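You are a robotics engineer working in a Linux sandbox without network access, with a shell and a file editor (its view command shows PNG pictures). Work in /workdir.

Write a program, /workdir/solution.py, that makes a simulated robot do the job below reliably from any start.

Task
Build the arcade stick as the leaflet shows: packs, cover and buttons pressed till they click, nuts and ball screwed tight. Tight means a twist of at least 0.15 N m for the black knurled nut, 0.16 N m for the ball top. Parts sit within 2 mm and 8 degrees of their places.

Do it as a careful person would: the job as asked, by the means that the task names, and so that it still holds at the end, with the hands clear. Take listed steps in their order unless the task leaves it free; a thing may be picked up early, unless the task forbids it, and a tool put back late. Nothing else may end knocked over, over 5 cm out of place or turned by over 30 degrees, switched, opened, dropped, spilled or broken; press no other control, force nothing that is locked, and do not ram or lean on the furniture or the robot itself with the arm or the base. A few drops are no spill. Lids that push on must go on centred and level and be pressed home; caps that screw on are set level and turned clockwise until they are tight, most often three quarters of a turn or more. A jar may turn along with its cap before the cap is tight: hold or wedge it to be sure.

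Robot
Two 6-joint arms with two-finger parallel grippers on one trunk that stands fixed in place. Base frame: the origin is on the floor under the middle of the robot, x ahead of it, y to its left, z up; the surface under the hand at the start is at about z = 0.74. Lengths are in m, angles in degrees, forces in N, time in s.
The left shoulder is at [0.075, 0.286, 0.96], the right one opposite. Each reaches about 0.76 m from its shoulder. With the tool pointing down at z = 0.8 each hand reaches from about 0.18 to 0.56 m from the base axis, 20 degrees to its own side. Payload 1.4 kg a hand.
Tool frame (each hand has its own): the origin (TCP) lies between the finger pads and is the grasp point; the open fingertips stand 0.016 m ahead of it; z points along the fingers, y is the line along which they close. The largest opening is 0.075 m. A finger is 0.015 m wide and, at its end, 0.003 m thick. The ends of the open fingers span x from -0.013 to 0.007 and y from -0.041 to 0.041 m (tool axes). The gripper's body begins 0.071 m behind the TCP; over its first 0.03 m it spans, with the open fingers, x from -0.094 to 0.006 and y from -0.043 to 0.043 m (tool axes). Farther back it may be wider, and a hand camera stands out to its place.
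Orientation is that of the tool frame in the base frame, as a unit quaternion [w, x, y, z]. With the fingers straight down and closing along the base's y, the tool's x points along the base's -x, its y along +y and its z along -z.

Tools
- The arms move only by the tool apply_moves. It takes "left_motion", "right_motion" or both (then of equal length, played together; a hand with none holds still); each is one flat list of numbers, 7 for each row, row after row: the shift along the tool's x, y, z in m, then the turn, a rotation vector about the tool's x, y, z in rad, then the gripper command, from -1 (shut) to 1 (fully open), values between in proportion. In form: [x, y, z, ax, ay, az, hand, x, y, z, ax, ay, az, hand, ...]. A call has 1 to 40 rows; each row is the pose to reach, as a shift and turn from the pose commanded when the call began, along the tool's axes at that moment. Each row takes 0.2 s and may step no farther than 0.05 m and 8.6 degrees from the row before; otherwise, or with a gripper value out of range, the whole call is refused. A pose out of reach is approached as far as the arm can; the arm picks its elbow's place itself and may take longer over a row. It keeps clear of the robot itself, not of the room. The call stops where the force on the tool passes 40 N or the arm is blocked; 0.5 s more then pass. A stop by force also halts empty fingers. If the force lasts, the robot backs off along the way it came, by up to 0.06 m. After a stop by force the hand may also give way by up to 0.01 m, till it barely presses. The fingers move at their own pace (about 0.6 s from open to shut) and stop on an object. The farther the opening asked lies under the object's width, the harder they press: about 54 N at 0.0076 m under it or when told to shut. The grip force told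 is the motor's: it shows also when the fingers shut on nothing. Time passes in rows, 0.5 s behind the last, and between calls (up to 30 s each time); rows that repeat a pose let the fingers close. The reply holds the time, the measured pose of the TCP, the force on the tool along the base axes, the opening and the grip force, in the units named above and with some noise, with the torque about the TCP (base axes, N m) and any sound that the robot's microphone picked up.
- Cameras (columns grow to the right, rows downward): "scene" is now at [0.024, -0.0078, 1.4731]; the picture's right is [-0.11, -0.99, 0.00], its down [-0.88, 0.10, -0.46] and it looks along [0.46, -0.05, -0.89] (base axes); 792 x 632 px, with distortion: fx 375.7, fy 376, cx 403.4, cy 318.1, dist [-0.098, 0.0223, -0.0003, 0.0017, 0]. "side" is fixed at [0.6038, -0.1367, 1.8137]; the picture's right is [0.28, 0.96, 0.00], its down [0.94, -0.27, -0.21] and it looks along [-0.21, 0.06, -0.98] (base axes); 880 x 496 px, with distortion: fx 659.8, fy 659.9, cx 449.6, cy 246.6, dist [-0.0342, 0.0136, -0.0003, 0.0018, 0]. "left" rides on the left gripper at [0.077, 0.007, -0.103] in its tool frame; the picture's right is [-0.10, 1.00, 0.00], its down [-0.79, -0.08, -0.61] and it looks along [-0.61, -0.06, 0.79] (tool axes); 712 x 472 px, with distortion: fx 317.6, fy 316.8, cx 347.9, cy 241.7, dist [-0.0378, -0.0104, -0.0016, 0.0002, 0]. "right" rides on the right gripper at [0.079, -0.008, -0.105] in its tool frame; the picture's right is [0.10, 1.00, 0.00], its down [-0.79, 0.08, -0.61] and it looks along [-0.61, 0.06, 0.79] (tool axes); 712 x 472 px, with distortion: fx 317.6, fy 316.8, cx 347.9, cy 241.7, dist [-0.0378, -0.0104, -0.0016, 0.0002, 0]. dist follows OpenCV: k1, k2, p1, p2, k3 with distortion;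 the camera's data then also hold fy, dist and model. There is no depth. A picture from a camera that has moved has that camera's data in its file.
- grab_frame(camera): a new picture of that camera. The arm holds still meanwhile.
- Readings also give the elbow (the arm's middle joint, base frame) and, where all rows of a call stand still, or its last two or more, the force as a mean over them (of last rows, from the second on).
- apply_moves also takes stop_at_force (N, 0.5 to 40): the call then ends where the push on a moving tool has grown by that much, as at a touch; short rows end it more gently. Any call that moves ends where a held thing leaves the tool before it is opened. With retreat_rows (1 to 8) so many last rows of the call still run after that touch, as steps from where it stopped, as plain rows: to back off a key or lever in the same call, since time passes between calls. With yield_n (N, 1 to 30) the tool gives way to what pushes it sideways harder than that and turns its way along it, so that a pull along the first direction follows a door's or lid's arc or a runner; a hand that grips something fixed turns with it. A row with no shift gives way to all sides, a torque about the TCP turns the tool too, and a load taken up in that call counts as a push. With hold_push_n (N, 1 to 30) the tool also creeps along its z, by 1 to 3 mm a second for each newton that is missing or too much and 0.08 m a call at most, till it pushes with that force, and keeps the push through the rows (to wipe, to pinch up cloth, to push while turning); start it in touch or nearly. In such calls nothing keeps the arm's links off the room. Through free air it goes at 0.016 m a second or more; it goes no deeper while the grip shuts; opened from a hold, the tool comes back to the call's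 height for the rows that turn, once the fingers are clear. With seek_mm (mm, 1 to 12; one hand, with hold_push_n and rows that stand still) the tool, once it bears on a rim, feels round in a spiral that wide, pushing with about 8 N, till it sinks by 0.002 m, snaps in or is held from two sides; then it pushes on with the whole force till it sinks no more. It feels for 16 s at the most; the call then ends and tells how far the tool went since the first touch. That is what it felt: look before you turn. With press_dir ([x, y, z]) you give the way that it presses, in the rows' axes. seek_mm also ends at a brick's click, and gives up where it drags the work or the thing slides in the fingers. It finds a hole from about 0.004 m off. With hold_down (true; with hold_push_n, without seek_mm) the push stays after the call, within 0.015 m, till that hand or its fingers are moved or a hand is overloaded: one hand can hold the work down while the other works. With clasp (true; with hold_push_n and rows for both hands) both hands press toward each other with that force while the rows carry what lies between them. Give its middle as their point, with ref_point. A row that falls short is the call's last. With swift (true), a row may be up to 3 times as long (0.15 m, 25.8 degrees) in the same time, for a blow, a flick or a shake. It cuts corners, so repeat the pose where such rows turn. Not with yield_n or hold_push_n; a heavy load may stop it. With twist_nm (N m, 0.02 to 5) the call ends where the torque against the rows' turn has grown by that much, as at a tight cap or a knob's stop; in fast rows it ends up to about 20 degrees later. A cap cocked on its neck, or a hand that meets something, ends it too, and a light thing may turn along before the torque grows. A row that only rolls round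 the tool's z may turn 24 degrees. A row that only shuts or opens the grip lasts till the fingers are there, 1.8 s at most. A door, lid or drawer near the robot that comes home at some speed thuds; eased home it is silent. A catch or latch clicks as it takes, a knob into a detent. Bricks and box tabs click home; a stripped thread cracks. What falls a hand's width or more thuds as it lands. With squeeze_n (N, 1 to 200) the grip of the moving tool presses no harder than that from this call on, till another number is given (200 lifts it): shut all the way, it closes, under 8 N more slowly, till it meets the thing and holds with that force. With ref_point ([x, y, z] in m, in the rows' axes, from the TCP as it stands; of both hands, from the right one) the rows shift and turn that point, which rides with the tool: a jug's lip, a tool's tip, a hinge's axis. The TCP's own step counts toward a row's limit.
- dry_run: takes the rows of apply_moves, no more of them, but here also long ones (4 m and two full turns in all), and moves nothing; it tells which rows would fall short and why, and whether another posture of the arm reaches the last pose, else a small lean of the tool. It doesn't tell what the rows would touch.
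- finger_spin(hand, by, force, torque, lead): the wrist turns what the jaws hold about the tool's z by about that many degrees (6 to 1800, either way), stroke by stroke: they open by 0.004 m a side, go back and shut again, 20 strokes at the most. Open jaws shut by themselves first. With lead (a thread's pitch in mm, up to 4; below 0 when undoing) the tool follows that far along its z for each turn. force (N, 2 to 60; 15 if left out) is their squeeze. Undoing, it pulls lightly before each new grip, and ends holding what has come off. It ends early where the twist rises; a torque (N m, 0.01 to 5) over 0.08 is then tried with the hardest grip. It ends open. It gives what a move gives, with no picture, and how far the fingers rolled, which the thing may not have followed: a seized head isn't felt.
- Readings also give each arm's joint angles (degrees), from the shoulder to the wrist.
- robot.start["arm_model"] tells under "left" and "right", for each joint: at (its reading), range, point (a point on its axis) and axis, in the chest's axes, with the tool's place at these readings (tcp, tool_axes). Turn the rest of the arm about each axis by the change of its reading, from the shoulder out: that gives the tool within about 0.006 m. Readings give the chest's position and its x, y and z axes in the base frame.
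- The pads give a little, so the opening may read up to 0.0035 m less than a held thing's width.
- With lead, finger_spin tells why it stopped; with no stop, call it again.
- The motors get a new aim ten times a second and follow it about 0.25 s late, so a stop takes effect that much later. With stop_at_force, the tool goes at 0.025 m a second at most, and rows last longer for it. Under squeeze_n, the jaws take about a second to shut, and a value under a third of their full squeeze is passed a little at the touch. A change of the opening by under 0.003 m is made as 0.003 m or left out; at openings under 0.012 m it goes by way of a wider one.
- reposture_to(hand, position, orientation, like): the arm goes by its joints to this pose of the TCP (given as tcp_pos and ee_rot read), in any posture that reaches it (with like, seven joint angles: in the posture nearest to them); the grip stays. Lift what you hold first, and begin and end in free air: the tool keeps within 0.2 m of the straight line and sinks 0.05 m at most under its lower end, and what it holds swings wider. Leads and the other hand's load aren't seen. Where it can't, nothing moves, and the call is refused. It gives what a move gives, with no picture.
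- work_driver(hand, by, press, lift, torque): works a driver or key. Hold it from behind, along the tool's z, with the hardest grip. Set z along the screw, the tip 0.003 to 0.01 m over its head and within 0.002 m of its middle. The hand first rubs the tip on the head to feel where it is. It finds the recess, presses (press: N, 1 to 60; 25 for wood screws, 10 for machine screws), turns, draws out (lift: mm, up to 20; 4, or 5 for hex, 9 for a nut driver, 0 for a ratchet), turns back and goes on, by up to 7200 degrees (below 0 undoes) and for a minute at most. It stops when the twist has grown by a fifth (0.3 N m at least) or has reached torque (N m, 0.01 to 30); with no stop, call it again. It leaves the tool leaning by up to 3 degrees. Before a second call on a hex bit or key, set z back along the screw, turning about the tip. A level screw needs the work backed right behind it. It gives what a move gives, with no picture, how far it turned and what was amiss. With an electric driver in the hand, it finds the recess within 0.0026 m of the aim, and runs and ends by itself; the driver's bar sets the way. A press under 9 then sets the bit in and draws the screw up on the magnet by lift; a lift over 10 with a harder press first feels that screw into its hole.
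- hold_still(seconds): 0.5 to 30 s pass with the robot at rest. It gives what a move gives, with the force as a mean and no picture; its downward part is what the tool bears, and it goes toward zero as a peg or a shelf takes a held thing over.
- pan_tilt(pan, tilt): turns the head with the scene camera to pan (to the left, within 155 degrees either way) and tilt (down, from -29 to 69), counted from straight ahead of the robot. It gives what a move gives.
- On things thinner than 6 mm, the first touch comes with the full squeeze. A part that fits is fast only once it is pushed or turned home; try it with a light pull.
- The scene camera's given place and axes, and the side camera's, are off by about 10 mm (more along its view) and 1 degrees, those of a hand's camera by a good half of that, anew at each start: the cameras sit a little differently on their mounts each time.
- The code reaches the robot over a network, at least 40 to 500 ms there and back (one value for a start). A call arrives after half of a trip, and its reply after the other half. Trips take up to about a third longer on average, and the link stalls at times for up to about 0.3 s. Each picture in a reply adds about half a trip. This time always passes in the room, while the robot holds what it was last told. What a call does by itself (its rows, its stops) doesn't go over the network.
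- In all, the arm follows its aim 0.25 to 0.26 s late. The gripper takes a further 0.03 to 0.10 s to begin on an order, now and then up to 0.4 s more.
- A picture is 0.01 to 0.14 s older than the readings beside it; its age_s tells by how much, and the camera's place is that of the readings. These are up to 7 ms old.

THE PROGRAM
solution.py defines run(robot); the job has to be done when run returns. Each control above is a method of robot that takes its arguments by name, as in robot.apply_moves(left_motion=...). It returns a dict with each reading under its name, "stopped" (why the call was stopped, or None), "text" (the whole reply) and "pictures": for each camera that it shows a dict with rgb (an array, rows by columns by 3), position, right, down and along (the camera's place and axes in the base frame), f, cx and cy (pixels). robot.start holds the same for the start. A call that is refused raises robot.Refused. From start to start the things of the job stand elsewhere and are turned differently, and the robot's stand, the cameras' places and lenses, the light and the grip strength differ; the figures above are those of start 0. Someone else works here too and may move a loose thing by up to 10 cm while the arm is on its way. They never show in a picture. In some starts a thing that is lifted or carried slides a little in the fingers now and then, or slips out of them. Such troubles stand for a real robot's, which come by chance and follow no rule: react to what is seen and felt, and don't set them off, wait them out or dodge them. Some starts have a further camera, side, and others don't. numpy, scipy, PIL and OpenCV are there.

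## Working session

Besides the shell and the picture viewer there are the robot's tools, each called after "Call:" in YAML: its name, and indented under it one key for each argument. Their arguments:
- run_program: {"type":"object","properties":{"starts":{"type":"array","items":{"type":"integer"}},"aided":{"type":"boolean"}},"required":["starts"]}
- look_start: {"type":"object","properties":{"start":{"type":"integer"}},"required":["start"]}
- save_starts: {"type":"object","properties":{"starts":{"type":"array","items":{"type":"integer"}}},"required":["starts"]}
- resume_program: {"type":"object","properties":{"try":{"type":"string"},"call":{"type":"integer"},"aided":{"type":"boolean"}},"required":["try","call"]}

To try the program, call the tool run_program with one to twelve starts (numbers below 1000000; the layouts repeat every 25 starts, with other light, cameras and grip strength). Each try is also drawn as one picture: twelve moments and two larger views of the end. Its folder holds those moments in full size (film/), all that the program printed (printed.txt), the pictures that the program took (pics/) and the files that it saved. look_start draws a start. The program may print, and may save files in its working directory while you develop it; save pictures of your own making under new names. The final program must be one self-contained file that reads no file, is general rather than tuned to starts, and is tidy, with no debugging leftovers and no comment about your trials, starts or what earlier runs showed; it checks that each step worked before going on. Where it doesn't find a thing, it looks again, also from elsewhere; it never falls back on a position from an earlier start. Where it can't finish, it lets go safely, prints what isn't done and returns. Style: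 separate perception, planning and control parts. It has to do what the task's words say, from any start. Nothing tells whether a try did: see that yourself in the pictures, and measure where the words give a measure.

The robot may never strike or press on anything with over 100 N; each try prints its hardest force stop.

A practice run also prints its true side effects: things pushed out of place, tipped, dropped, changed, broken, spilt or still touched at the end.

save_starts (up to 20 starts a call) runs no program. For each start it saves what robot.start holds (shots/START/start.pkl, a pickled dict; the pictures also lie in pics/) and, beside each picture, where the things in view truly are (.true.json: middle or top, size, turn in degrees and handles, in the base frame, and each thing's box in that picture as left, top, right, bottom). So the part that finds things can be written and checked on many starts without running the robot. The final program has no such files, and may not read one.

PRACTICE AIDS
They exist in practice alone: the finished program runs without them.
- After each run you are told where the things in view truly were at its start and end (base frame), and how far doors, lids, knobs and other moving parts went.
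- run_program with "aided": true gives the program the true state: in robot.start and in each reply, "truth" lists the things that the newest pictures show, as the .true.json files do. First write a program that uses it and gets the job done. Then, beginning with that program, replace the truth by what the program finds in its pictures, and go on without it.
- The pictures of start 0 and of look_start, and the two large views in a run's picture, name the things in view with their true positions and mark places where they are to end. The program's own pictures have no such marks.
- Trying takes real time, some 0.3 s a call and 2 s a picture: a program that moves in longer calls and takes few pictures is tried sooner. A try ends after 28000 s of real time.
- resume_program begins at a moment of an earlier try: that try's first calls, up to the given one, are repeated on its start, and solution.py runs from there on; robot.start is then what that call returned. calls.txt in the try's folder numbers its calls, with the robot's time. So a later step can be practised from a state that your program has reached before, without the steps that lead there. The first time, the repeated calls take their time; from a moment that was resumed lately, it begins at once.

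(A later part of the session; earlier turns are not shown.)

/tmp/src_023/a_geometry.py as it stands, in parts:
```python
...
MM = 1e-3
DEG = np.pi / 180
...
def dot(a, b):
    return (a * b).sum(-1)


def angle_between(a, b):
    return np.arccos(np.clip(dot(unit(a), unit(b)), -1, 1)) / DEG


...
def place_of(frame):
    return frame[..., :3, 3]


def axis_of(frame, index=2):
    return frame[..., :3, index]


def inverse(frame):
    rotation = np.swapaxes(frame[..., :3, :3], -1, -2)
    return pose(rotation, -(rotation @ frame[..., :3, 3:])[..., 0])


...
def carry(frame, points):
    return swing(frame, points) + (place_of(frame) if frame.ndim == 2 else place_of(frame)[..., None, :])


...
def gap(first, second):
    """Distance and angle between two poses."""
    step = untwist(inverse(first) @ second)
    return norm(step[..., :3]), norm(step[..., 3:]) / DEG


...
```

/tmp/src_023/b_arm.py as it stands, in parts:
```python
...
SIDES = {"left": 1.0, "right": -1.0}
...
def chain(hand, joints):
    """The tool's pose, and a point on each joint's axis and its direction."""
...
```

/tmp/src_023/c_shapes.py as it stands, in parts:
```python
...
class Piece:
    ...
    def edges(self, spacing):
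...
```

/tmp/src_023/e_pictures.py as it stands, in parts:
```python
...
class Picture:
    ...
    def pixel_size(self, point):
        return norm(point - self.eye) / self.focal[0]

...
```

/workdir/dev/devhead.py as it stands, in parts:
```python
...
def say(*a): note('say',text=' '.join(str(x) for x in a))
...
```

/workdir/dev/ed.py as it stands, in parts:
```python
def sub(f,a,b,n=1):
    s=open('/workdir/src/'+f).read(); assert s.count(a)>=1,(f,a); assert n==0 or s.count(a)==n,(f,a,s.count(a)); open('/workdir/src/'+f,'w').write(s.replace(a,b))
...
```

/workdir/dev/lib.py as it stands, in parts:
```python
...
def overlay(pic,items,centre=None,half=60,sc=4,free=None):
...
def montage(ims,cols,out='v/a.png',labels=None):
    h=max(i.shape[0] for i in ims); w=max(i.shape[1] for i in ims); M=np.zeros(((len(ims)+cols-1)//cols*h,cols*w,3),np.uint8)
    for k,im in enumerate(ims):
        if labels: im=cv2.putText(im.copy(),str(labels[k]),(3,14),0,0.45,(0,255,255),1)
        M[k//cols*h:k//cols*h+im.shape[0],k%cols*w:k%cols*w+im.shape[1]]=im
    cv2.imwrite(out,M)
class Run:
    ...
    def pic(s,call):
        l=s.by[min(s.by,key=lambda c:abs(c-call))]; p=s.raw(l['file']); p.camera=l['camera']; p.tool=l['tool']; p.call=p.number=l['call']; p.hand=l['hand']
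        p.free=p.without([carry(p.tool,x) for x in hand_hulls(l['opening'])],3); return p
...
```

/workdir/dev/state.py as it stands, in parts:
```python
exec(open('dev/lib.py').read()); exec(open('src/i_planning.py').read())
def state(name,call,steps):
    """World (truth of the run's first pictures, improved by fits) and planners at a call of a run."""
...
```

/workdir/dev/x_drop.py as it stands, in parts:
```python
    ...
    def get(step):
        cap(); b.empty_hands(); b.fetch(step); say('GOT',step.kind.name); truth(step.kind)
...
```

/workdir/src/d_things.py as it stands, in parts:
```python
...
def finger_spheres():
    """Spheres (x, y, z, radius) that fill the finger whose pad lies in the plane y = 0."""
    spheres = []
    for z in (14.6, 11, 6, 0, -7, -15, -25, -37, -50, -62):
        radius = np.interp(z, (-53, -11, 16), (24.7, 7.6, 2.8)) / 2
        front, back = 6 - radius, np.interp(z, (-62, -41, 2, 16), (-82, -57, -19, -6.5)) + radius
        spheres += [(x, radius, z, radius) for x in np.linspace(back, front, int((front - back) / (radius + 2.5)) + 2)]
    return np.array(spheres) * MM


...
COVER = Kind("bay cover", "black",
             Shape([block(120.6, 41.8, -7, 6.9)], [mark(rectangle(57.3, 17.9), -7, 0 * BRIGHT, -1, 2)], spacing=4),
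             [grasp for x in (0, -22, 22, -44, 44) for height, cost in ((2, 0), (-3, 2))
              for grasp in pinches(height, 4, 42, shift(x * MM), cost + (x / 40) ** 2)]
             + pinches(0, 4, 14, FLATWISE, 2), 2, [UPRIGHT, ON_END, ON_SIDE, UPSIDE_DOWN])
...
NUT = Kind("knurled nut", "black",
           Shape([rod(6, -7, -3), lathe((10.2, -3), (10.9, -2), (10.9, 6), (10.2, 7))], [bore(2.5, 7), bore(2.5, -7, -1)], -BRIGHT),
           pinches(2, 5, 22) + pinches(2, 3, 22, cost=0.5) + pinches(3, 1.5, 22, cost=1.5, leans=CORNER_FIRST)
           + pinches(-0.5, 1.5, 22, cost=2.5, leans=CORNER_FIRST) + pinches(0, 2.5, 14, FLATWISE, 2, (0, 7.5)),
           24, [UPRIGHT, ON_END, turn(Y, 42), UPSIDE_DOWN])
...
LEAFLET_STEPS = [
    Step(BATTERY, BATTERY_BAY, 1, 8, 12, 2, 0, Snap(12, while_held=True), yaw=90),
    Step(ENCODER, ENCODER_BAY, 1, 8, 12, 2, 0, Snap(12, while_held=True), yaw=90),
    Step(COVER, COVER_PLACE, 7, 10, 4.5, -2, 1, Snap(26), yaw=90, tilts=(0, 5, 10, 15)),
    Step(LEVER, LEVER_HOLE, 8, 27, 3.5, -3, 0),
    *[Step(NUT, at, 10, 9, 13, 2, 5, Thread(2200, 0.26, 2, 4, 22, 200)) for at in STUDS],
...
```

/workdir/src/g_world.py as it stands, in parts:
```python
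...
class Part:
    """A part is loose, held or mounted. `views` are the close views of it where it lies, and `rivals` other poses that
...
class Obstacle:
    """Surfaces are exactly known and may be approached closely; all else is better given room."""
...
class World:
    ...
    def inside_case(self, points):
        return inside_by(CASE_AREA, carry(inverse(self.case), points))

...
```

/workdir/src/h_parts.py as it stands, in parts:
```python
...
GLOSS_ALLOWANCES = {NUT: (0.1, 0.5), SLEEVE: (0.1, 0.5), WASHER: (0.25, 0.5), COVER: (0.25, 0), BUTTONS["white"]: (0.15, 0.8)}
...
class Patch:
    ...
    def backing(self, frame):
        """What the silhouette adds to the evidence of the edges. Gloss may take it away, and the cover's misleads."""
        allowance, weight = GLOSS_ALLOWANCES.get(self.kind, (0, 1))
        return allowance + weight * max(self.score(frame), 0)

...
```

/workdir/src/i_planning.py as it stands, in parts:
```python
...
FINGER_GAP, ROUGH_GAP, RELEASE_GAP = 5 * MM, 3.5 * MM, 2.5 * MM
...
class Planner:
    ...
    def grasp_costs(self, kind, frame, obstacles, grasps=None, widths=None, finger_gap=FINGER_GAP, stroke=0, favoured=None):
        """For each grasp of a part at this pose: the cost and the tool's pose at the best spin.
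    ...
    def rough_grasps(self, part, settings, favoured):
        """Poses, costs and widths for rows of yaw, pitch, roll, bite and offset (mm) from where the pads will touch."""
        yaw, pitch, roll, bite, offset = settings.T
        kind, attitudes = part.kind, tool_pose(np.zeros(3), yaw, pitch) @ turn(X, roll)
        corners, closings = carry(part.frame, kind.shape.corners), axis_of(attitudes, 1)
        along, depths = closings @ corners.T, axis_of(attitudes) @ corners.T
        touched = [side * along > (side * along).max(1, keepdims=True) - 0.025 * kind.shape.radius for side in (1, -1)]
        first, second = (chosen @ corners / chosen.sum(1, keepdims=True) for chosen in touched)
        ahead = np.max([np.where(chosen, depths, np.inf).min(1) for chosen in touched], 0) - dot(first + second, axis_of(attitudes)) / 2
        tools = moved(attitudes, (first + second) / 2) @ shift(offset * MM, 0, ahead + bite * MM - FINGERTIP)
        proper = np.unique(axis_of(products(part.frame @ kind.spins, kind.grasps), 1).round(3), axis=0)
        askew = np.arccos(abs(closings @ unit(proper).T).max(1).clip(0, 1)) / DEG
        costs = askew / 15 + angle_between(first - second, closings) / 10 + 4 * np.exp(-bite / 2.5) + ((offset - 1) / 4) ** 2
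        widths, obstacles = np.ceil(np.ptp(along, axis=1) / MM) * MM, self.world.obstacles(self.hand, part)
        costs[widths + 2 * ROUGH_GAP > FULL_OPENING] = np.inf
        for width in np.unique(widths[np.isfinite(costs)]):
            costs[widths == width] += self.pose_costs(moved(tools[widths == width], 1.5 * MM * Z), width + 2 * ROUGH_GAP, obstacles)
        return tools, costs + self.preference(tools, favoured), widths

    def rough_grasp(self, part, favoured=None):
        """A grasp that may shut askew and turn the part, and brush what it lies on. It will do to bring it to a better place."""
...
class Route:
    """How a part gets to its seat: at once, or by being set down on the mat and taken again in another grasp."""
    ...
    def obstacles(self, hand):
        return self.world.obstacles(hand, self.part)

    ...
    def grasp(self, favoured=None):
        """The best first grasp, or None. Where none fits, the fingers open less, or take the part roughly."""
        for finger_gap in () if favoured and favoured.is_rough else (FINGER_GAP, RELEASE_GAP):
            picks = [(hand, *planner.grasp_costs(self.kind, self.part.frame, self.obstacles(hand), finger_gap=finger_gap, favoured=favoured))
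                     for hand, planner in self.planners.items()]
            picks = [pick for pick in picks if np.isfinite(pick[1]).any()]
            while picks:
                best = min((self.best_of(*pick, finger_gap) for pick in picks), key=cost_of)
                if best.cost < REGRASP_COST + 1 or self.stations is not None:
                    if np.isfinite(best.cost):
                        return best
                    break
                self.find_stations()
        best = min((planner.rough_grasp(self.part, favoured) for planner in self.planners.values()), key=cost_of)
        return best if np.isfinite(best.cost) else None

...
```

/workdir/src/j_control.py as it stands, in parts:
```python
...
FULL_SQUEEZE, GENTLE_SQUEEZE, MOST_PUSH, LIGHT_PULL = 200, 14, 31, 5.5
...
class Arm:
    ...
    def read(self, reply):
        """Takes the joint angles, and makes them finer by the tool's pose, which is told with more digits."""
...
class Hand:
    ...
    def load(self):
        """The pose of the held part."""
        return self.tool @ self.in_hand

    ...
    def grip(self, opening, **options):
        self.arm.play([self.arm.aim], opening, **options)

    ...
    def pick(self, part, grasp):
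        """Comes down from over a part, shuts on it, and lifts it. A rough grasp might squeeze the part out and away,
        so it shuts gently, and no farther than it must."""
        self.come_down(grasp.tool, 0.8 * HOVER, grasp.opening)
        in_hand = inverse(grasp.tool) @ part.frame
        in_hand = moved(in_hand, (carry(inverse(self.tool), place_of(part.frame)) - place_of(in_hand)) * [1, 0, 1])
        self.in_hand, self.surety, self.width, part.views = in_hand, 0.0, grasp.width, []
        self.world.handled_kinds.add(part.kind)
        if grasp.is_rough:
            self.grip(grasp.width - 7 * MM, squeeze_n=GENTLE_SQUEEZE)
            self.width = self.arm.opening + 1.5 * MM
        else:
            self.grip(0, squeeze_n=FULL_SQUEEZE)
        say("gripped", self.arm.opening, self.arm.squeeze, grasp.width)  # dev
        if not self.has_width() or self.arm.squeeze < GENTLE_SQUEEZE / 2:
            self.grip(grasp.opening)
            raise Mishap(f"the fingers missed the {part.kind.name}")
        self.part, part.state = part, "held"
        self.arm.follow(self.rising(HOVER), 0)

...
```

View /workdir/v/a.png

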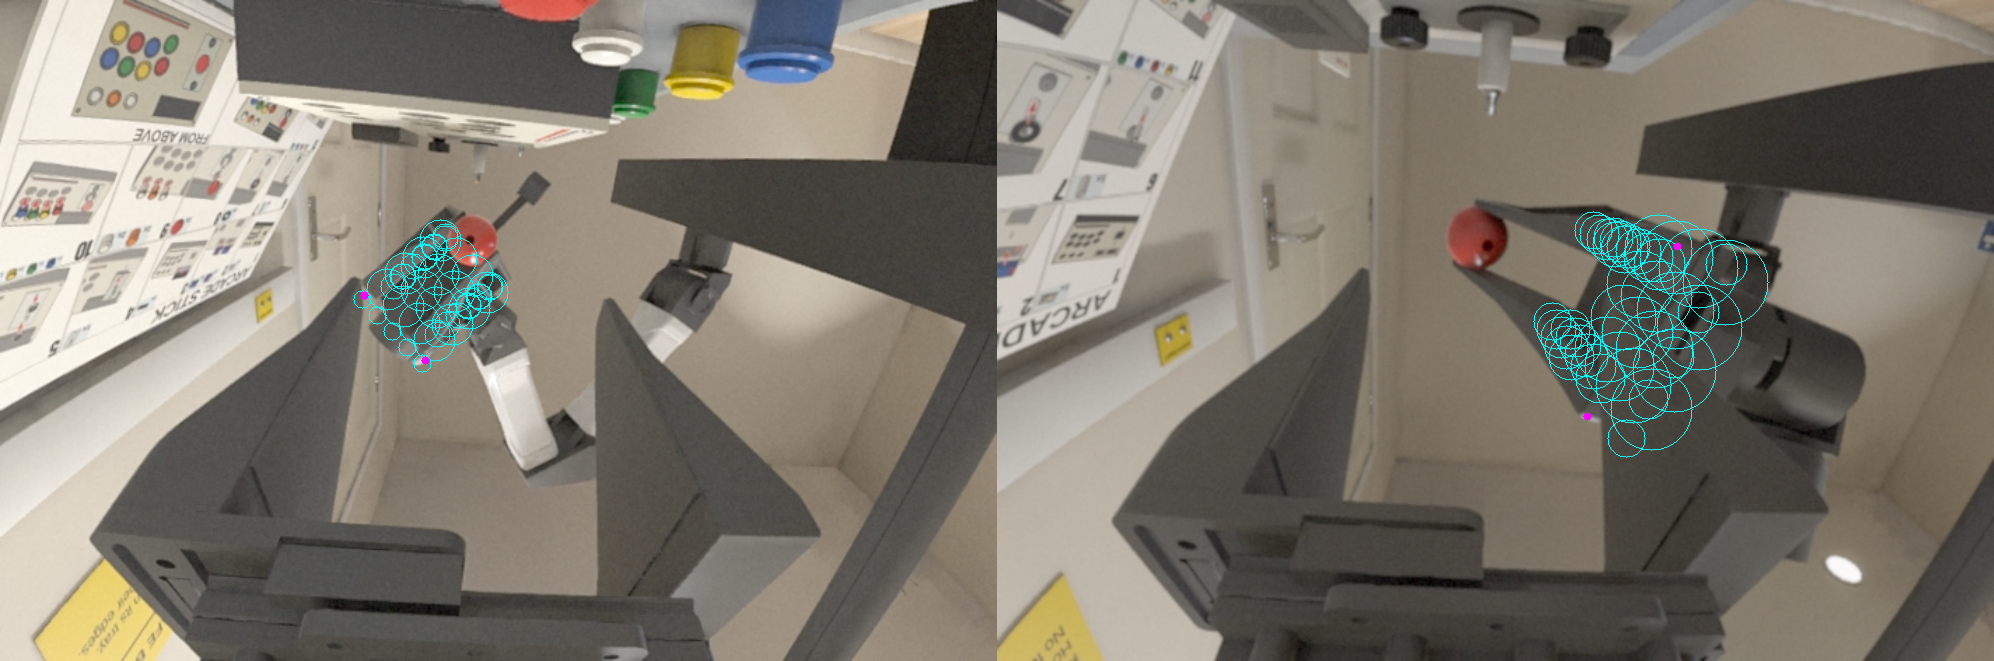

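```bash
cd /workdir; cat > /tmp/e1.py <<'E'
import re,sys,glob
for d in sorted(glob.glob('runs/%s_start*'%sys.argv[1])):
    lines=open(d+'/say.txt').read().splitlines()
    on=False; out=[]; armed=False
    for l in lines:
        if '=====' in l: armed=sys.argv[2] in l; on=armed and 'LEDGE' in l
        if armed and 'dropping' in l: on=True
        if on and re.search('take |at grasp|gripped|MISHAP|GOT| rough [lr]|TRUTH|dropping|set down',l): out.append(l)
    print('##',d[-4:])
    rough={}; cur=''; tr=''
    for l in out:
        w=l.split()
        if w[2]=='rough': rough[w[3]]='['+' '.join('%.0f'%float(x) for x in l[l.index('[')+1:l.index(']')].split())+']'
        elif w[2]=='TRUTH': tr=re.sub(r'[\[\]\(\),]|0\.','',l[l.index('['):])
        elif w[2]=='take':
            if cur: print(cur)
            h=w[5]; cur=f'{w[0]} T({tr}) {h[0]} c{w[7]} lean{w[9]} w{float(w[11])*1e3:.0f} '+(rough.get(h,'') if 'True' in l else 'normal')
        elif w[2]=='at': v=l[l.index('[')+1:-1].split(); cur+=' |%s'%(','.join('%.0f'%float(x) for x in v[:3]))
        elif w[2]=='gripped': cur+=' grip %.1f %sN'%(float(w[3])*1e3,w[4])
        elif w[2]=='set': cur+=' set '+' '.join(w[-2:])
        else: cur+=' '+' '.join(w[2:7])
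    print(cur)
E
python3 /tmp/e1.py 025 cover
```

```text
## 1010
 dropping at tilt 107 [
159 T(455 -283 767 -15.0 40) r c2.6 lean22 w46 [-19 7 -20 7 2] |0,0,0 grip 41.3 0.7N MISHAP the fingers missed the
171 T(454 -284 767 -14.0 39) r c2.5 lean22 w46 [-12 -9 -20 7 2] |-0,-1,1 grip 39.2 1.2N MISHAP the fingers missed the
183 T(454 -285 766 -14.0 37) r c2.5 lean26 w45 [-21 17 -20 7 1] |-1,-1,1 grip 39.7 0.0N MISHAP the fingers missed the
195 T(454 -285 766 -14.0 37) r c3.3 lean34 w45 [-24 28 -19 6 1] |-1,-0,1 grip 38.9 0.1N MISHAP the fingers missed the
## 1023
 dropping at tilt 84 [
188 T(416 -131 755 -50 180) r c18.7 lean30 w42 normal |1,2,0 grip 40.3 52.5N set tilt 90
211 T(378 -083 808 119.0 90) l c4.1 lean45 w42 normal |1,0,1 grip 40.9 52.0N GOT bay cover set tilt 90
## 1035
 dropping at tilt 103 [
57 T(41 -335 767 -2.0 137) r c3.7 lean31 w45 [-11 22 -20 7 2] |-0,-1,1 grip 37.2 0.0N MISHAP the fingers missed the
71 T(41 -335 767 -2.0 137) r c3.9 lean23 w44 [1 -10 -19 4 1] |2,-1,-0 grip 39.0 0.4N MISHAP the fingers missed the
85 T(41 -335 767 -2.0 137) r c5.1 lean22 w44 [-14 35 -20 4 2] |1,-0,-0 grip 36.3 0.3N MISHAP the fingers missed the
99 T(41 -336 767 -2.0 137) r c4.7 lean39 w45 [-13 32 -20 5 4] |-1,0,-0 grip 39.3 0.1N MISHAP the fingers missed the
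## 1048
 dropping at tilt 92 [
68 T(464 -169 808 -62.0 90) l c4.4 lean45 w42 normal |-1,-1,2 |1,-1,2 |0,0,1 grip 40.9 51.5N GOT bay cover set tilt 90
## 1060
 dropping at tilt 111 [
133 T(452 -259 768 -90 135) r c4.1 lean31 w45 [99 27 20 7 -1] |-1,-0,-1 grip 40.2 0.0N MISHAP the fingers missed the
147 T(452 -259 768 -90 135) r c4.9 lean28 w44 [-84 -23 -17 5 2] |0,-1,1 grip 36.2 0.0N MISHAP the fingers missed the
161 T(452 -259 768 -90 135) r c5.1 lean41 w45 [101 37 19 7 2] |1,-1,0 grip 40.5 0.0N MISHAP the fingers missed the
175 T(452 -259 768 -90 135) r c5.4 lean38 w44 [-80 -33 -20 5 2] |0,-1,-0 grip 39.2 0.1N MISHAP the fingers missed the
## 1073
 dropping at tilt 85 [
108 T(427 -12 755 -46.0 180) l c0.9 lean15 w42 normal
112 T(427 -12 755 -46.0 180) r c23.1 lean37 w42 normal |1,2,-0 grip 40.6 52.2N set tilt 90
136 T(47 -129 755 89.0 180) r c17.5 lean38 w42 normal |1,-1,1 grip 40.3 52.3N set tilt 90
162 T(378 -084 808 -65.0 90) r c4.5 lean45 w42 normal |-1,-0,-1 grip 41.0 51.7N GOT bay cover set tilt 0
## 1085
 dropping at tilt 105 [
177 T(292 -364 768 -46.0 48) r c20.7 lean51 w14 normal |1,1,30 MISHAP something is in the
187 T(292 -361 768 -46.0 48) r c24.5 lean50 w14 normal |1,2,29 MISHAP something is in the
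199 T(292 -359 768 -47.0 48) r c28.5 lean50 w14 normal |2,1,28 MISHAP something is in the
209 T(292 -356 768 -47.0 48) r c32.5 lean50 w14 normal |2,2,29 MISHAP something is in the
## 1098
 dropping at tilt 85 [
204 T(365 -173 769 -31.0 90) r c18.1 lean30 w14 normal
207 T(365 -173 769 -31.0 90) r c19.9 lean30 w14 normal |1,-0,1 grip 11.8 51.6N set tilt 90
232 T(378 -085 808 163.0 90) l c4.0 lean53 w42 normal |-0,-1,-0 grip 40.9 51.9N GOT bay cover set tilt 90
## 1110
 dropping at tilt 102 [
55 T(423 -348 767 29.0 138) r c4.0 lean33 w45 [38 27 20 6 1] |-0,-0,1 grip 37.1 0.2N MISHAP the fingers missed the
71 T(423 -348 767 29.0 138) r c5.8 lean24 w43 [29 24 3 5 0] |1,1,0 grip 36.4 0.1N MISHAP the fingers missed the
85 T(422 -347 767 28.0 141) r c4.6 lean40 w46 [39 36 18 5 2] |1,-0,1 grip 38.9 0.1N MISHAP the fingers missed the
99 T(422 -347 767 28.0 141) r c6.2 lean25 w43 [24 -26 10 5 0] |-0,0,0 grip 36.0 0.1N MISHAP the fingers missed the
## 1123
 dropping at tilt 87 [0.43 MISHAP no hand can take
70 T(45 451 808 -46.0 90) l c23.2 lean52 w42 normal
73 T(45 451 808 -46.0 90) l c2.5 lean0 w42 normal
76 T(45 451 808 -46.0 90) l c2.5 lean2 w42 normal |-0,0,-0 grip 4.1 51.0N MISHAP the fingers missed the
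88 T(45 451 808 -44.0 90) l c0.1 lean0 w42 normal |1,1,-0 grip 4.1 51.6N MISHAP the fingers missed the
100 T(45 451 808 -44.0 90) l c0.1 lean8 w42 normal |0,-1,0 grip 0.0 40.2N MISHAP the fingers missed the
## 1135
 dropping at tilt 97 [0.44
116 T(429 215 755 -55.0 180) r c2.9 lean38 w45 [71 35 -16 7 0] |2,-1,2 |3,0,2 |1,1,-1 grip 37.0 0.0N MISHAP the fingers missed the
147 T(429 215 755 -55.0 180) l c0.1 lean8 w42 normal |-1,1,-2 |1,-1,0 grip 0.0 41.4N MISHAP the fingers missed the
181 T(429 215 755 -55.0 180) l c0.1 lean8 w42 normal
184 T(429 215 755 -55.0 180) l c3.3 lean12 w42 [88 -12 -0 7 1] |1,0,2 |-0,-2,1 grip 37.0 0.1N MISHAP the fingers missed the
206 T(429 215 755 -55.0 180) l c0.6 lean13 w42 normal |-1,-1,0 grip 0.0 36.7N MISHAP the fingers missed the
## 1148
 dropping at tilt 83 [
122 T(362 -173 769 -31.0 128) l c2.2 lean30 w42 normal
126 T(362 -173 769 -31.0 128) r c34.7 lean35 w14 normal
129 T(362 -173 769 -31.0 128) r c7.9 lean30 w44 [-21 -25 -20 7 1] |1,0,-0 grip 38.6 0.0N MISHAP the fingers missed the
145 T(362 -173 769 -31.0 128) r c6.3 lean24 w43 [-17 -39 -20 7 0] |6,3,5 MISHAP something is in the
159 T(362 -173 769 -31.0 128) r c23.7 lean54 w42 normal
162 T(362 -173 769 -31.0 128) r c8.7 lean41 w43 [-18 -37 -20 7 -1] |1,1,1 grip 36.3 0.0N MISHAP the fingers missed the
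178 T(362 -173 769 -31.0 128) r c23.7 lean54 w42 normal
181 T(362 -173 769 -31.0 128) r c9.2 lean26 w40 [-31 -28 -1 6 1] |1,0,1 grip 33.1 0.2N MISHAP the fingers missed the
```

```bash
cd /workdir; python3 /tmp/e1.py 025 lever; for s in 1035 1060 1073 1135 1148; do echo $s; python3 - <<E
import pickle
L=pickle.load(open('runs/025_start$s/log.pkl','rb'))
t=[(l['call'],x['centre'],x['yaw'],x['tilt']) for l in L if l['tag']=='truth' for x in l['truth'] if 'lever' in x['name']]
print(t[-1])
E
done
```

```text
## 1010
 dropping at tilt 55 [0.48
121 T(499 192 782 28.0 0) l c0.0 lean0 w9 normal |-1,0,0 grip 8.0 53.6N GOT lever unit set tilt 0
## 1023
 dropping at tilt 74 [
147 T(561 -13 774 -108.0 0) r c2.0 lean30 w9 normal |-0,-0,-0 grip 8.1 52.1N GOT lever unit set tilt 0
## 1035
 dropping at tilt 79 [0.48 MISHAP no lever unit was MISHAP no lever unit was
## 1048
 dropping at tilt 67 [
103 T(553 -166 774 -110 0) r c2.3 lean30 w9 normal |1,0,1 grip 8.3 52.0N GOT lever unit set tilt 0
## 1060
 dropping at tilt 53 [0.46
## 1073
 dropping at tilt 84 [ MISHAP no lever unit was
## 1085
 dropping at tilt 80 [
141 T(567 -317 774 134.0 0) r c0.2 lean8 w9 normal |1,-1,-2 |1,-1,-1 grip 7.9 53.6N GOT lever unit set tilt 0
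## 1098
 dropping at tilt 83 [
159 T(555 -241 774 -129.0 0) r c2.1 lean30 w9 normal |1,-0,1 grip 7.9 52.4N GOT lever unit set tilt 0
## 1110
 dropping at tilt 86 [0.48
128 T(525 152 791 102.0 24) l c0.4 lean17 w9 normal |2,-0,2 |-0,-1,1 grip 7.9 53.6N GOT lever unit set tilt 0
## 1123
 dropping at tilt 81 [
139 T(501 -247 782 158.0 0) r c1.9 lean29 w9 normal |1,1,2 |1,0,1 grip 8.0 51.8N GOT lever unit set tilt 0
## 1135
 dropping at tilt 83 [
## 1148
 dropping at tilt 78 [ MISHAP no lever unit was
1035
(309, [0.509, 0.15, 0.787], 98.0, 40)
1060
(263, [0.465, 0.152, 0.788], 25.0, 32)
1073
(253, [0.551, -0.235, 0.778], -93.0, 12)
1135
(241, [0.478, 0.245, 0.815], 37.0, 0)
1148
(261, [0.579, -0.205, 0.768], -139.0, 76)
```

```bash
cd /workdir; cat > /tmp/e5.py <<'E'
exec(open('dev/lib.py').read())
ims=[];lab=[]
for s,calls in ((1060,(131,133,136)),(1010,(157,159,162)),(1135,(116,119,147)),(1123,(70,73,76))):
    r=Run(f'025_start{s}')
    F=[l for l in r.L if l['tag']=='fit' and l['kind']=='bay cover']
    for c in calls:
        f=min(F,key=lambda l:abs(l['call']-c)); p=r.pic(f['number']); half=int(.085/p.pixel_size(place_of(f['frame'])))
        ims.append(overlay(p,[(COVER.shape,f['frame'])],half=half,sc=220/half)); lab.append(f"{s} {f['call']} {f['score']:.2f} t{angle_between(axis_of(f['frame']),Z):.0f}")
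        print(s,f['call'],f['frame'][:3,2],f['frame'][:3,0],place_of(f['frame']))
montage(ims,3,labels=lab)
E
python3 /tmp/e5.py
```

```text
1060 131 [ 0.71 -0.01 -0.71] [ 0.02  1.   -0.  ] [ 0.45 -0.28  0.77]
1060 133 [ 0.7  -0.01 -0.71] [0.01 1.   0.  ] [ 0.45 -0.27  0.77]
1060 136 [ 0.7  -0.01 -0.71] [0.01 1.   0.01] [ 0.45 -0.27  0.77]
1010 157 [-0.17 -0.61  0.78] [-0.96  0.27  0.  ] [ 0.46 -0.29  0.77]
1010 159 [-0.18 -0.62  0.77] [-0.96  0.27 -0.  ] [ 0.46 -0.29  0.77]
1010 162 [-0.18 -0.61  0.77] [-0.96  0.28 -0.01] [ 0.46 -0.29  0.77]
1135 116 [0.53 0.01 0.85] [ 0.14  0.99 -0.1 ] [0.47 0.03 0.78]
1135 119 [ 0.35 -0.01  0.94] [ 0.04  1.   -0.  ] [0.46 0.03 0.78]
1135 146 [-0.01  0.01  1.  ] [ 0.04  1.   -0.01] [0.46 0.04 0.8 ]
1123 70 [-0.02 -0.7  -0.71] [ 1.   -0.01 -0.01] [0.34 0.26 0.81]
1123 73 [-0.01 -0.    1.  ] [1.   0.01 0.01] [0.35 0.25 0.81]
1123 76 [0.03 0.   1.  ] [-0.  1. -0.] [0.31 0.21 0.8 ]
```

View /workdir/v/a.png

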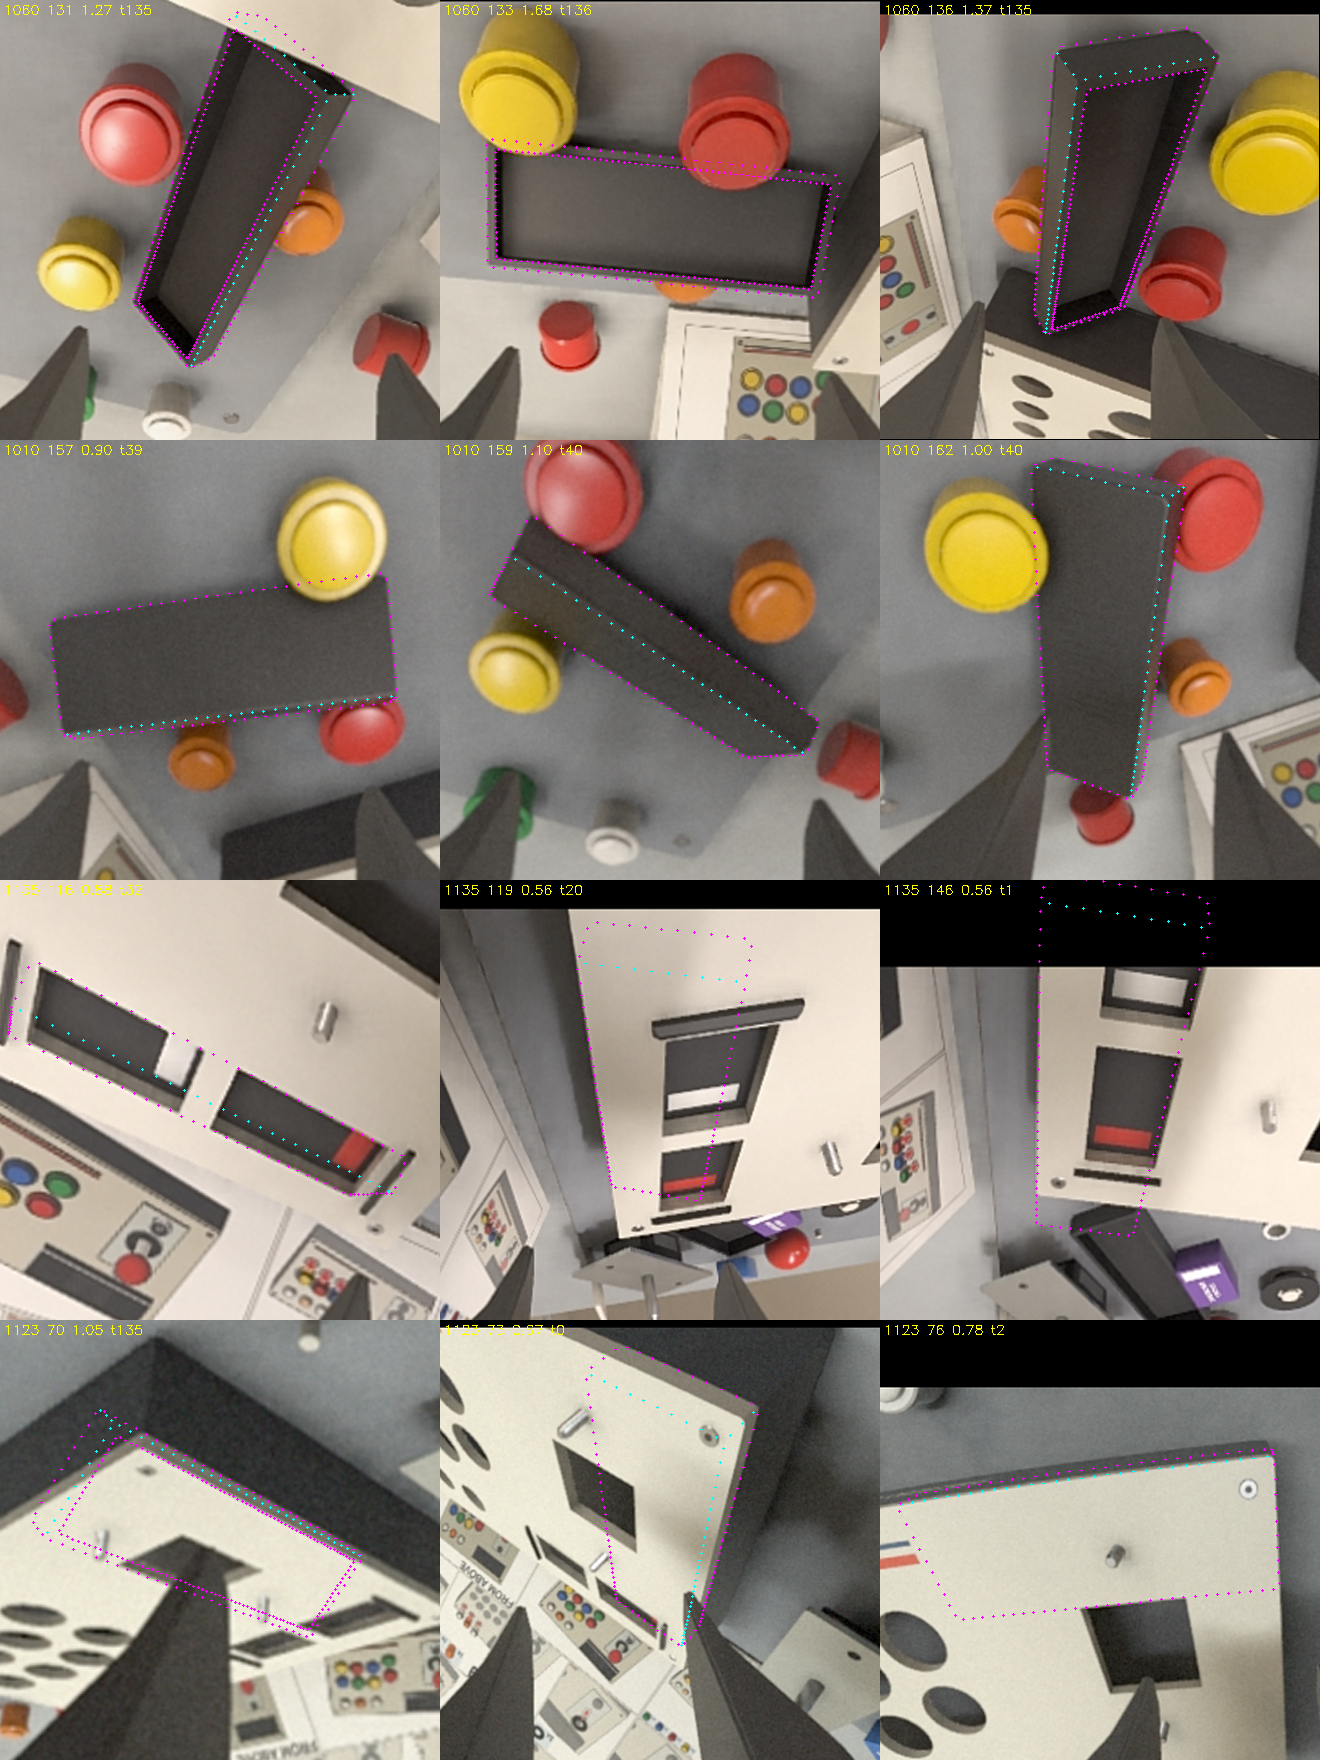

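```bash
cd /workdir; for x in "1085 79" "1073 43" "1123 167"; do set -- $x; awk -v c=$2 '$1>=c && $1<=c+22' runs/025_start$1/say.txt | grep -v -E "identify (red|white|blue|green|yellow|orange|ball)" | cut -c1-200 | head -9; echo; done
cat > /tmp/e6.py <<'E'
exec(open('dev/lib.py').read())
out=[]
for d in sorted(glob.glob('runs/02[123]_start*')):
    L=pickle.load(open(d+'/log.pkl','rb'))
    for l in L:
        if l['tag']=='play' and len(l['aims'])==1:
            T=chain(l['hand'],l['joints'])[0]; out.append((abs(np.arcsin(T[2,1]))/DEG,d[-3:],l['call'],l['aims'][0,6]))
out.sort(reverse=True); print(len(out)); print([(round(a),b,c,round(o*1e3)) for a,b,c,o in out[:25]])
E
python3 /tmp/e6.py; sed -n 1,141p src/a_geometry.py | grep -E "^def |^[A-Z]"
```

```text
79 165s gripped 0.0223 13.7 0.024
80 167s    >> apply_moves stopped in row 3 (left hand): the held thing left the tool; the commanded pose is now the measured one 
80 167s MISHAP the left arm was stopped: stopped in row 3 (left hand): the held thing left the tool; the commanded pose is now the measured one 
88 175s identify knurled nut -> knurled nut views 1 rivals 0 score 0.97 tilt 43 slant 16 [0.66 0.79 2.24] [209.56  16.86 749.24]
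91 185s identify knurled nut -> knurled nut views 2 rivals 0 score 0.84 tilt 43 slant 33 [-0.06  0.12  0.25] [209.5   16.98 749.5 ]
91 185s   TRUTH [([0.232, -0.072, 0.755], -93.0, 0), ([0.215, 0.031, 0.749], 146.0, 46)]
91 185s rough left [ 60.67 -11.47  -8.55   2.44   1.24] 2.4177485581824216
91 185s rough right [ 57.97 -10.28  -8.45   3.16   0.86] 1.6543869363419292
91 185s take knurled nut right cost 1.7 lean 15 width 0.022 rough True

43 87s gripped 0.0214 12.1 0.023
45 88s held knurled nut evidence 0.60 0.71 0.72 support 0.49 64 [-0.35 -0.01 -0.16  0.06 -0.1   0.04]
45 88s set down [446.91 457.16 774.87] cost 8.6 lean 11 tilt 42
46 103s    >> apply_moves stopped in row 23 (left hand): the held thing left the tool; the commanded pose is now the measured one 
46 103s MISHAP the left arm was stopped: stopped in row 23 (left hand): the held thing left the tool; the commanded pose is now the measured one 
54 110s identify knurled nut -> knurled nut views 1 rivals 0 score 1.09 tilt 90 slant 23 [0.91 0.34 0.05] [471.24 456.95 758.95]
54 110s identify battery pack -> battery pack views 1 rivals 0 score 1.61 tilt 0 slant 30 [-2.08  2.66  0.01] [483.92 408.54 757.01]
54 110s identify shaft sleeve -> shaft sleeve views 1 rivals 0 score 1.16 tilt 89 slant 23 [-0.81 -1.31 -0.39] [453.29 510.28 746.46]
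56 117s identify knurled nut -> knurled nut views 2 rivals 0 score 1.10 tilt 90 slant 32 [0.15 0.24 0.26] [471.39 457.19 759.22]

167 374s    >> apply_moves stopped in row 1 (left hand): the held thing left the tool; the commanded pose is now the measured one 
167 374s gripped 0.014 39.1 0.023
169 375s held knurled nut evidence 0.28 0.30 0.35 support 0.24 47 [-0.13  0.07  0.09  0.02  0.07  0.02]
169 375s set down [400.06 361.14 775.29] cost 8.5 lean 12 tilt 42
173 394s    >> apply_moves stopped in row 12 (left hand): the force on the tool passed its limit at 40 N (the readings are from after the stop); the commanded pose is now the measured one 
173 394s MISHAP the left arm was stopped: stopped in row 12 (left hand): the force on the tool passed its limit at 40 N (the readings are from after the stop); the commanded pose is now the measured o
175 396s set down [400.06 361.14 775.29] cost 8.5 lean 12 tilt 42
183 414s identify knurled nut -> knurled nut views 1 rivals 0 score 1.37 tilt 0 slant 26 [ 8.89  6.79 -4.28] [408.8  369.82 755.21]
183 414s   TRUTH [([0.26, 0.17, 0.755], -90.0, 0), ([0.424, 0.358, 0.755], -16.0, 0)]

1933
[(31, '407', 442, 0), (31, '407', 443, 0), (31, '407', 445, 40), (29, '382', 411, 0), (29, '382', 414, 40), (29, '382', 412, 0), (23, '386', 61, 0), (20, '377', 43, 0), (20, '380', 376, 0), (20, '380', 378, 40), (19, '400', 41, 0), (19, '405', 360, 40), (19, '402', 41, 0), (19, '390', 591, 0), (19, '405', 358, 0), (18, '375', 41, 0), (17, '394', 140, 0), (17, '403', 711, 0), (17, '408', 170, 0), (17, '396', 750, 0), (16, '402', 358, 0), (16, '402', 360, 40), (16, '408', 265, 47), (16, '392', 668, 0), (16, '383', 825, 0)]
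The file has five parts: geometry and models, perception, planning, control, and the job itself.
Lengths are in metres and angles in degrees. A pose is a 4 x 4 matrix; most helpers take stacks of them.
MM = 1e-3
DEG = np.pi / 180
X, Y, Z = np.eye(3)
def norm(v):
def unit(v):
def dot(a, b):
def angle_between(a, b):
def pose(rotation=np.eye(3), place=(0, 0, 0)):
def shift(x=0.0, y=0.0, z=0.0):
def rotation_of(vector):
def turn(axis, degrees):
def twist(step):
def untwist(frame):
def place_of(frame):
def axis_of(frame, index=2):
def inverse(frame):
def swing(frame, vectors):
def carry(frame, points):
def moved(frame, offset):
def about(point, rotation):
def swing_onto(start, end):
def between(first, second, shares):
def gap(first, second):
def grid(*ranges):
def products(first, second):
def circle(count):
def spread_directions(count):
```

```bash
cd /workdir; rm -rf /tmp/src_025; cp -r src /tmp/src_025; cat > /tmp/ed1.py <<'E'
exec(open('dev/ed.py').read())
sub('d_things.py','''    """Spheres (x, y, z, radius) that fill the finger whose pad lies in the plane y = 0."""
    spheres = []
''','''    """Spheres (x, y, z, radius) that fill the finger whose pad lies in the plane y = 0, its flared base first."""
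    spheres = [(-88, 17.5, -58, 7), (-87, 7, -59, 7), (-74, 13, -51, 10)]
''')
sub('i_planning.py','''        along, depths = closings @ corners.T, axis_of(attitudes) @ corners.T
''','''        along = closings @ corners.T
''')
sub('i_planning.py','''        ahead = np.max([np.where(chosen, depths, np.inf).min(1) for chosen in touched], 0) - dot(first + second, axis_of(attitudes)) / 2
''','''        ahead = abs(dot(first - second, axis_of(attitudes))) / 2
''')
sub('i_planning.py','''        for finger_gap in () if favoured and favoured.is_rough else (FINGER_GAP, RELEASE_GAP):
            picks = [(hand, *planner.grasp_costs(self.kind, self.part.frame, self.obstacles(hand), finger_gap=finger_gap, favoured=favoured))
                     for hand, planner in self.planners.items()]
''','''        kind, frame = self.kind, self.part.frame
        itself = [Obstacle(kind.shape, frame, -4 * MM, is_surface=True)]
        for finger_gap in () if favoured and favoured.is_rough else (FINGER_GAP, RELEASE_GAP):
            picks = [(hand, *planner.grasp_costs(kind, frame, self.obstacles(hand) + itself, finger_gap=finger_gap, favoured=favoured))
                     for hand, planner in self.planners.items()]
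''')
sub('j_control.py','''            self.grip(grasp.width - 7 * MM, squeeze_n=GENTLE_SQUEEZE)
''','''            self.grip(grasp.width - 7 * MM, squeeze_n=GENTLE_SQUEEZE)
            if self.arm.squeeze < GENTLE_SQUEEZE / 2:
                self.grip(part.kind.widths.min() - 6 * MM)
''')
sub('h_parts.py','''        """What the silhouette adds to the evidence of the edges. Gloss may take it away, and the cover's misleads."""
        allowance, weight = GLOSS_ALLOWANCES.get(self.kind, (0, 1))
''','''        """What the silhouette adds to the evidence of the edges. Gloss may take it away, and on the mat the cover's
        misleads. On the case the cover must show dark, or the case's own edges would pass for it."""
        allowance, weight = GLOSS_ALLOWANCES.get(self.kind, (0, 1))
        if self.kind is COVER and self.world.inside_case(place_of(frame)) > -5 * MM:
            allowance, weight = -0.25, 1
''')
E
python3 /tmp/ed1.py; grep -n "spheres\[\[0, 3, -1\]\]\|FINGER_SPHERES\|TRUNK_PROBES" src/*.py; cat /tmp/a8.py
```

```text
src/d_things.py:38:FINGER_SPHERES = finger_spheres()
src/d_things.py:46:    finger = FINGER_SPHERES + [0, opening / 2, 0, 0]
src/i_planning.py:13:TRUNK_PROBES = np.array([sphere for sphere in hand_spheres(0.06) if sphere[2] < -0.03 or sphere[2] > 0.012])
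src/i_planning.py:92:        return room_for(chain(self.hand, joints)[0], TRUNK_PROBES, self.trunk)[0]
src/i_planning.py:109:        for lift, chosen in ((0, spheres[[0, 3, -1]]), (0, spheres), (hover / 2, spheres), (hover, spheres)):
exec(open('dev/state.py').read()); LOUD[0]=1
k=int(sys.argv[1]); name,call,steps=(('023_start398',205,5),('021_start385',140,4))[k]
r,W,PL=state(name,call,steps)
nut=[p for p in W.loose_parts() if p.kind is NUT and p.frame[2,2]<.9][0]
print(name,place_of(nut.frame)/MM,axis_of(nut.frame))
for h in SIDES:
    t=time.process_time(); g=PL[h].rough_grasp(nut)
    print(h,'cost %.1f'%g.cost,'width',g.width,'off %.0f'%(90-angle_between(axis_of(g.tool,1),axis_of(nut.frame))),'lean %.0f'%angle_between(axis_of(g.tool),-Z),'cpu %.1f'%(time.process_time()-t),'nut in tool',carry(inverse(g.tool),place_of(nut.frame))/MM)
```

```bash
cd /workdir; cat > /tmp/ed1.py <<'E'
exec(open('dev/ed.py').read())
sub('d_things.py','''y = 0, its flared base first."""
    spheres = [(-88, 17.5, -58, 7), (-87, 7, -59, 7), (-74, 13, -51, 10)]
''','''y = 0."""
    spheres, flared_base = [], [(-88, 17.5, -58, 7), (-87, 7, -59, 7), (-74, 13, -51, 10)]
''')
sub('d_things.py','''    return np.array(spheres) * MM
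''','''    return np.array(spheres + flared_base) * MM
''')
E
python3 /tmp/ed1.py; cat > /tmp/a9.py <<'E'
exec(open('dev/state.py').read()); LOUD[0]=1
k=int(sys.argv[1])
for name,call,steps,kind in ([('023_start398',205,5,NUT),('025_start1023',41,0,NUT),('025_start1060',136,0,COVER),('025_start1148',129,0,COVER)],[('021_start385',140,4,NUT),('025_start1010',39,0,NUT),('025_start1010',162,0,COVER),('025_start1085',177,0,COVER)])[k]:
    r,W,PL=state(name,call,steps)
    f=[f for f in r.L if f['tag']=='fit' and f['call']<=call and f['kind']==kind.name and f['frame'][2,2]<.9][-1]['frame']
    W.parts=[p for p in W.parts if p.kind is not kind or p.state!='loose' or kind is NUT and gap(p.frame,f)[0]>.02]
    part=Part(kind,f); W.parts.append(part); W.handled_kinds.add(kind)
    print(name,kind.name,place_of(f)/MM,axis_of(f))
    for h in SIDES:
        t=time.process_time(); g=PL[h].rough_grasp(part)
        if np.isfinite(g.cost): print('   width',g.width,'off %.0f'%(90-angle_between(axis_of(g.tool,1),axis_of(f))),'lean %.0f'%angle_between(axis_of(g.tool),-Z),'cpu %.1f'%(time.process_time()-t),'part in tool',carry(inverse(g.tool),place_of(f))/MM)
    g=Route(W,PL,part,[s for s in LEAFLET_STEPS if s.kind is kind][0]).grasp() if kind is COVER else None
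    if g: print('  route',g.hand,g.is_rough,g.width,g.cost)
E
bash dev/p2.sh /tmp/a9.py
```

```text
rough left [ 56.2  -17.44   0.54   0.33  -0.14] 9.101876669636649
   width 0.023 off 35 lean 15 cpu 0.9 part in tool [-3.07 -1.15 15.33]
rough right [ 49.31 -16.67 -18.36  -3.82   2.88] inf
rough left [ 58.6  -17.45  -1.31   0.53   2.42] 8.33499985252542
   width 0.023 off 33 lean 16 cpu 0.9 part in tool [-3.04 -1.08 15.31]
rough right [ 49.31 -16.67 -18.36  -3.82   2.88] inf
rough left [ 49.31 -16.67 -18.36  -3.82   2.88] inf
rough right [-102.28   -2.14  -19.73    4.96   -0.37] 9.309756938786936
   width 0.067 off -24 lean 20 cpu 0.6 part in tool [-1.97 -0.02 10.86]
rough left [ 49.31 -16.67 -18.36  -3.82   2.88] inf
rough right [-102.28   -2.14  -19.73    4.96   -0.37] 9.309756938786936
  route right True 0.067 9.309756938786936
rough left [-32.61  16.97  20.     3.91  -2.  ] 12.62762006123266
   width 0.043000000000000003 off 71 lean 26 cpu 0.6 part in tool [2.01 0.05 7.61]
rough right [-29.55   5.47 -11.2    3.89  -1.82] 9.217302833701169
   width 0.042 off 40 lean 14 cpu 0.8 part in tool [2.   0.03 4.03]
rough left [-32.61  16.97  20.     3.91  -2.  ] 12.62762006123266
rough right [-29.55   5.47 -11.2    3.89  -1.82] 9.217302833701169
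  route right True 0.042 9.217302833701169
rough left [ 49.31 -16.67 -18.36  -3.82   2.88] inf
rough right [ 49.31 -16.67 -18.36  -3.82   2.88] inf
rough left [-60.54 -11.08   6.09  -0.29   1.34] 7.30267618233745
   width 0.023 off -27 lean 14 cpu 0.7 part in tool [-3.05  0.91 16.84]
rough right [ 49.31 -16.67 -18.36  -3.82   2.88] inf
rough left [ 49.31 -16.67 -18.36  -3.82   2.88] inf
rough right [-14.08  -4.07 -19.94   4.91   3.69] 4.396037805100411
   width 0.045 off -20 lean 20 cpu 0.7 part in tool [-3.18 -0.02 10.23]
rough left [ 49.31 -16.67 -18.36  -3.82   2.88] inf
rough right [-14.08  -4.07 -19.94   4.91   3.69] 4.396037805100411
  route right True 0.045 4.396037805100411
rough left [ 49.31 -16.67 -18.36  -3.82   2.88] inf
rough right [-46.26  -2.11  20.     7.     0.44] 3.635597298894555
   width 0.044 off 27 lean 20 cpu 0.7 part in tool [-0.97  0.02  5.81]
rough left [ 49.31 -16.67 -18.36  -3.82   2.88] inf
rough right [-46.26  -2.11  20.     7.     0.44] 3.635597298894555
  route right True 0.044 3.635597298894555
021_start385 knurled nut [194.59  23.09 749.61] [-0.63  0.22  0.74]
023_start398 knurled nut [208.4  192.36 749.64] [-0.67  0.    0.74]
025_start1023 knurled nut [211.44 195.05 749.39] [-0.67 -0.02  0.74]
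025_start1060 bay cover [ 447.74 -274.82  767.59] [ 0.7  -0.01 -0.71]
025_start1148 bay cover [ 381.74 -160.83  765.71] [ 0.41  0.69 -0.6 ]
025_start1010 knurled nut [221.41  31.22 749.16] [-0.62  0.26  0.74]
025_start1010 bay cover [ 456.04 -292.89  766.6 ] [-0.18 -0.61  0.77]
025_start1085 bay cover [ 286.55 -379.12  768.3 ] [0.52 0.51 0.69]
```

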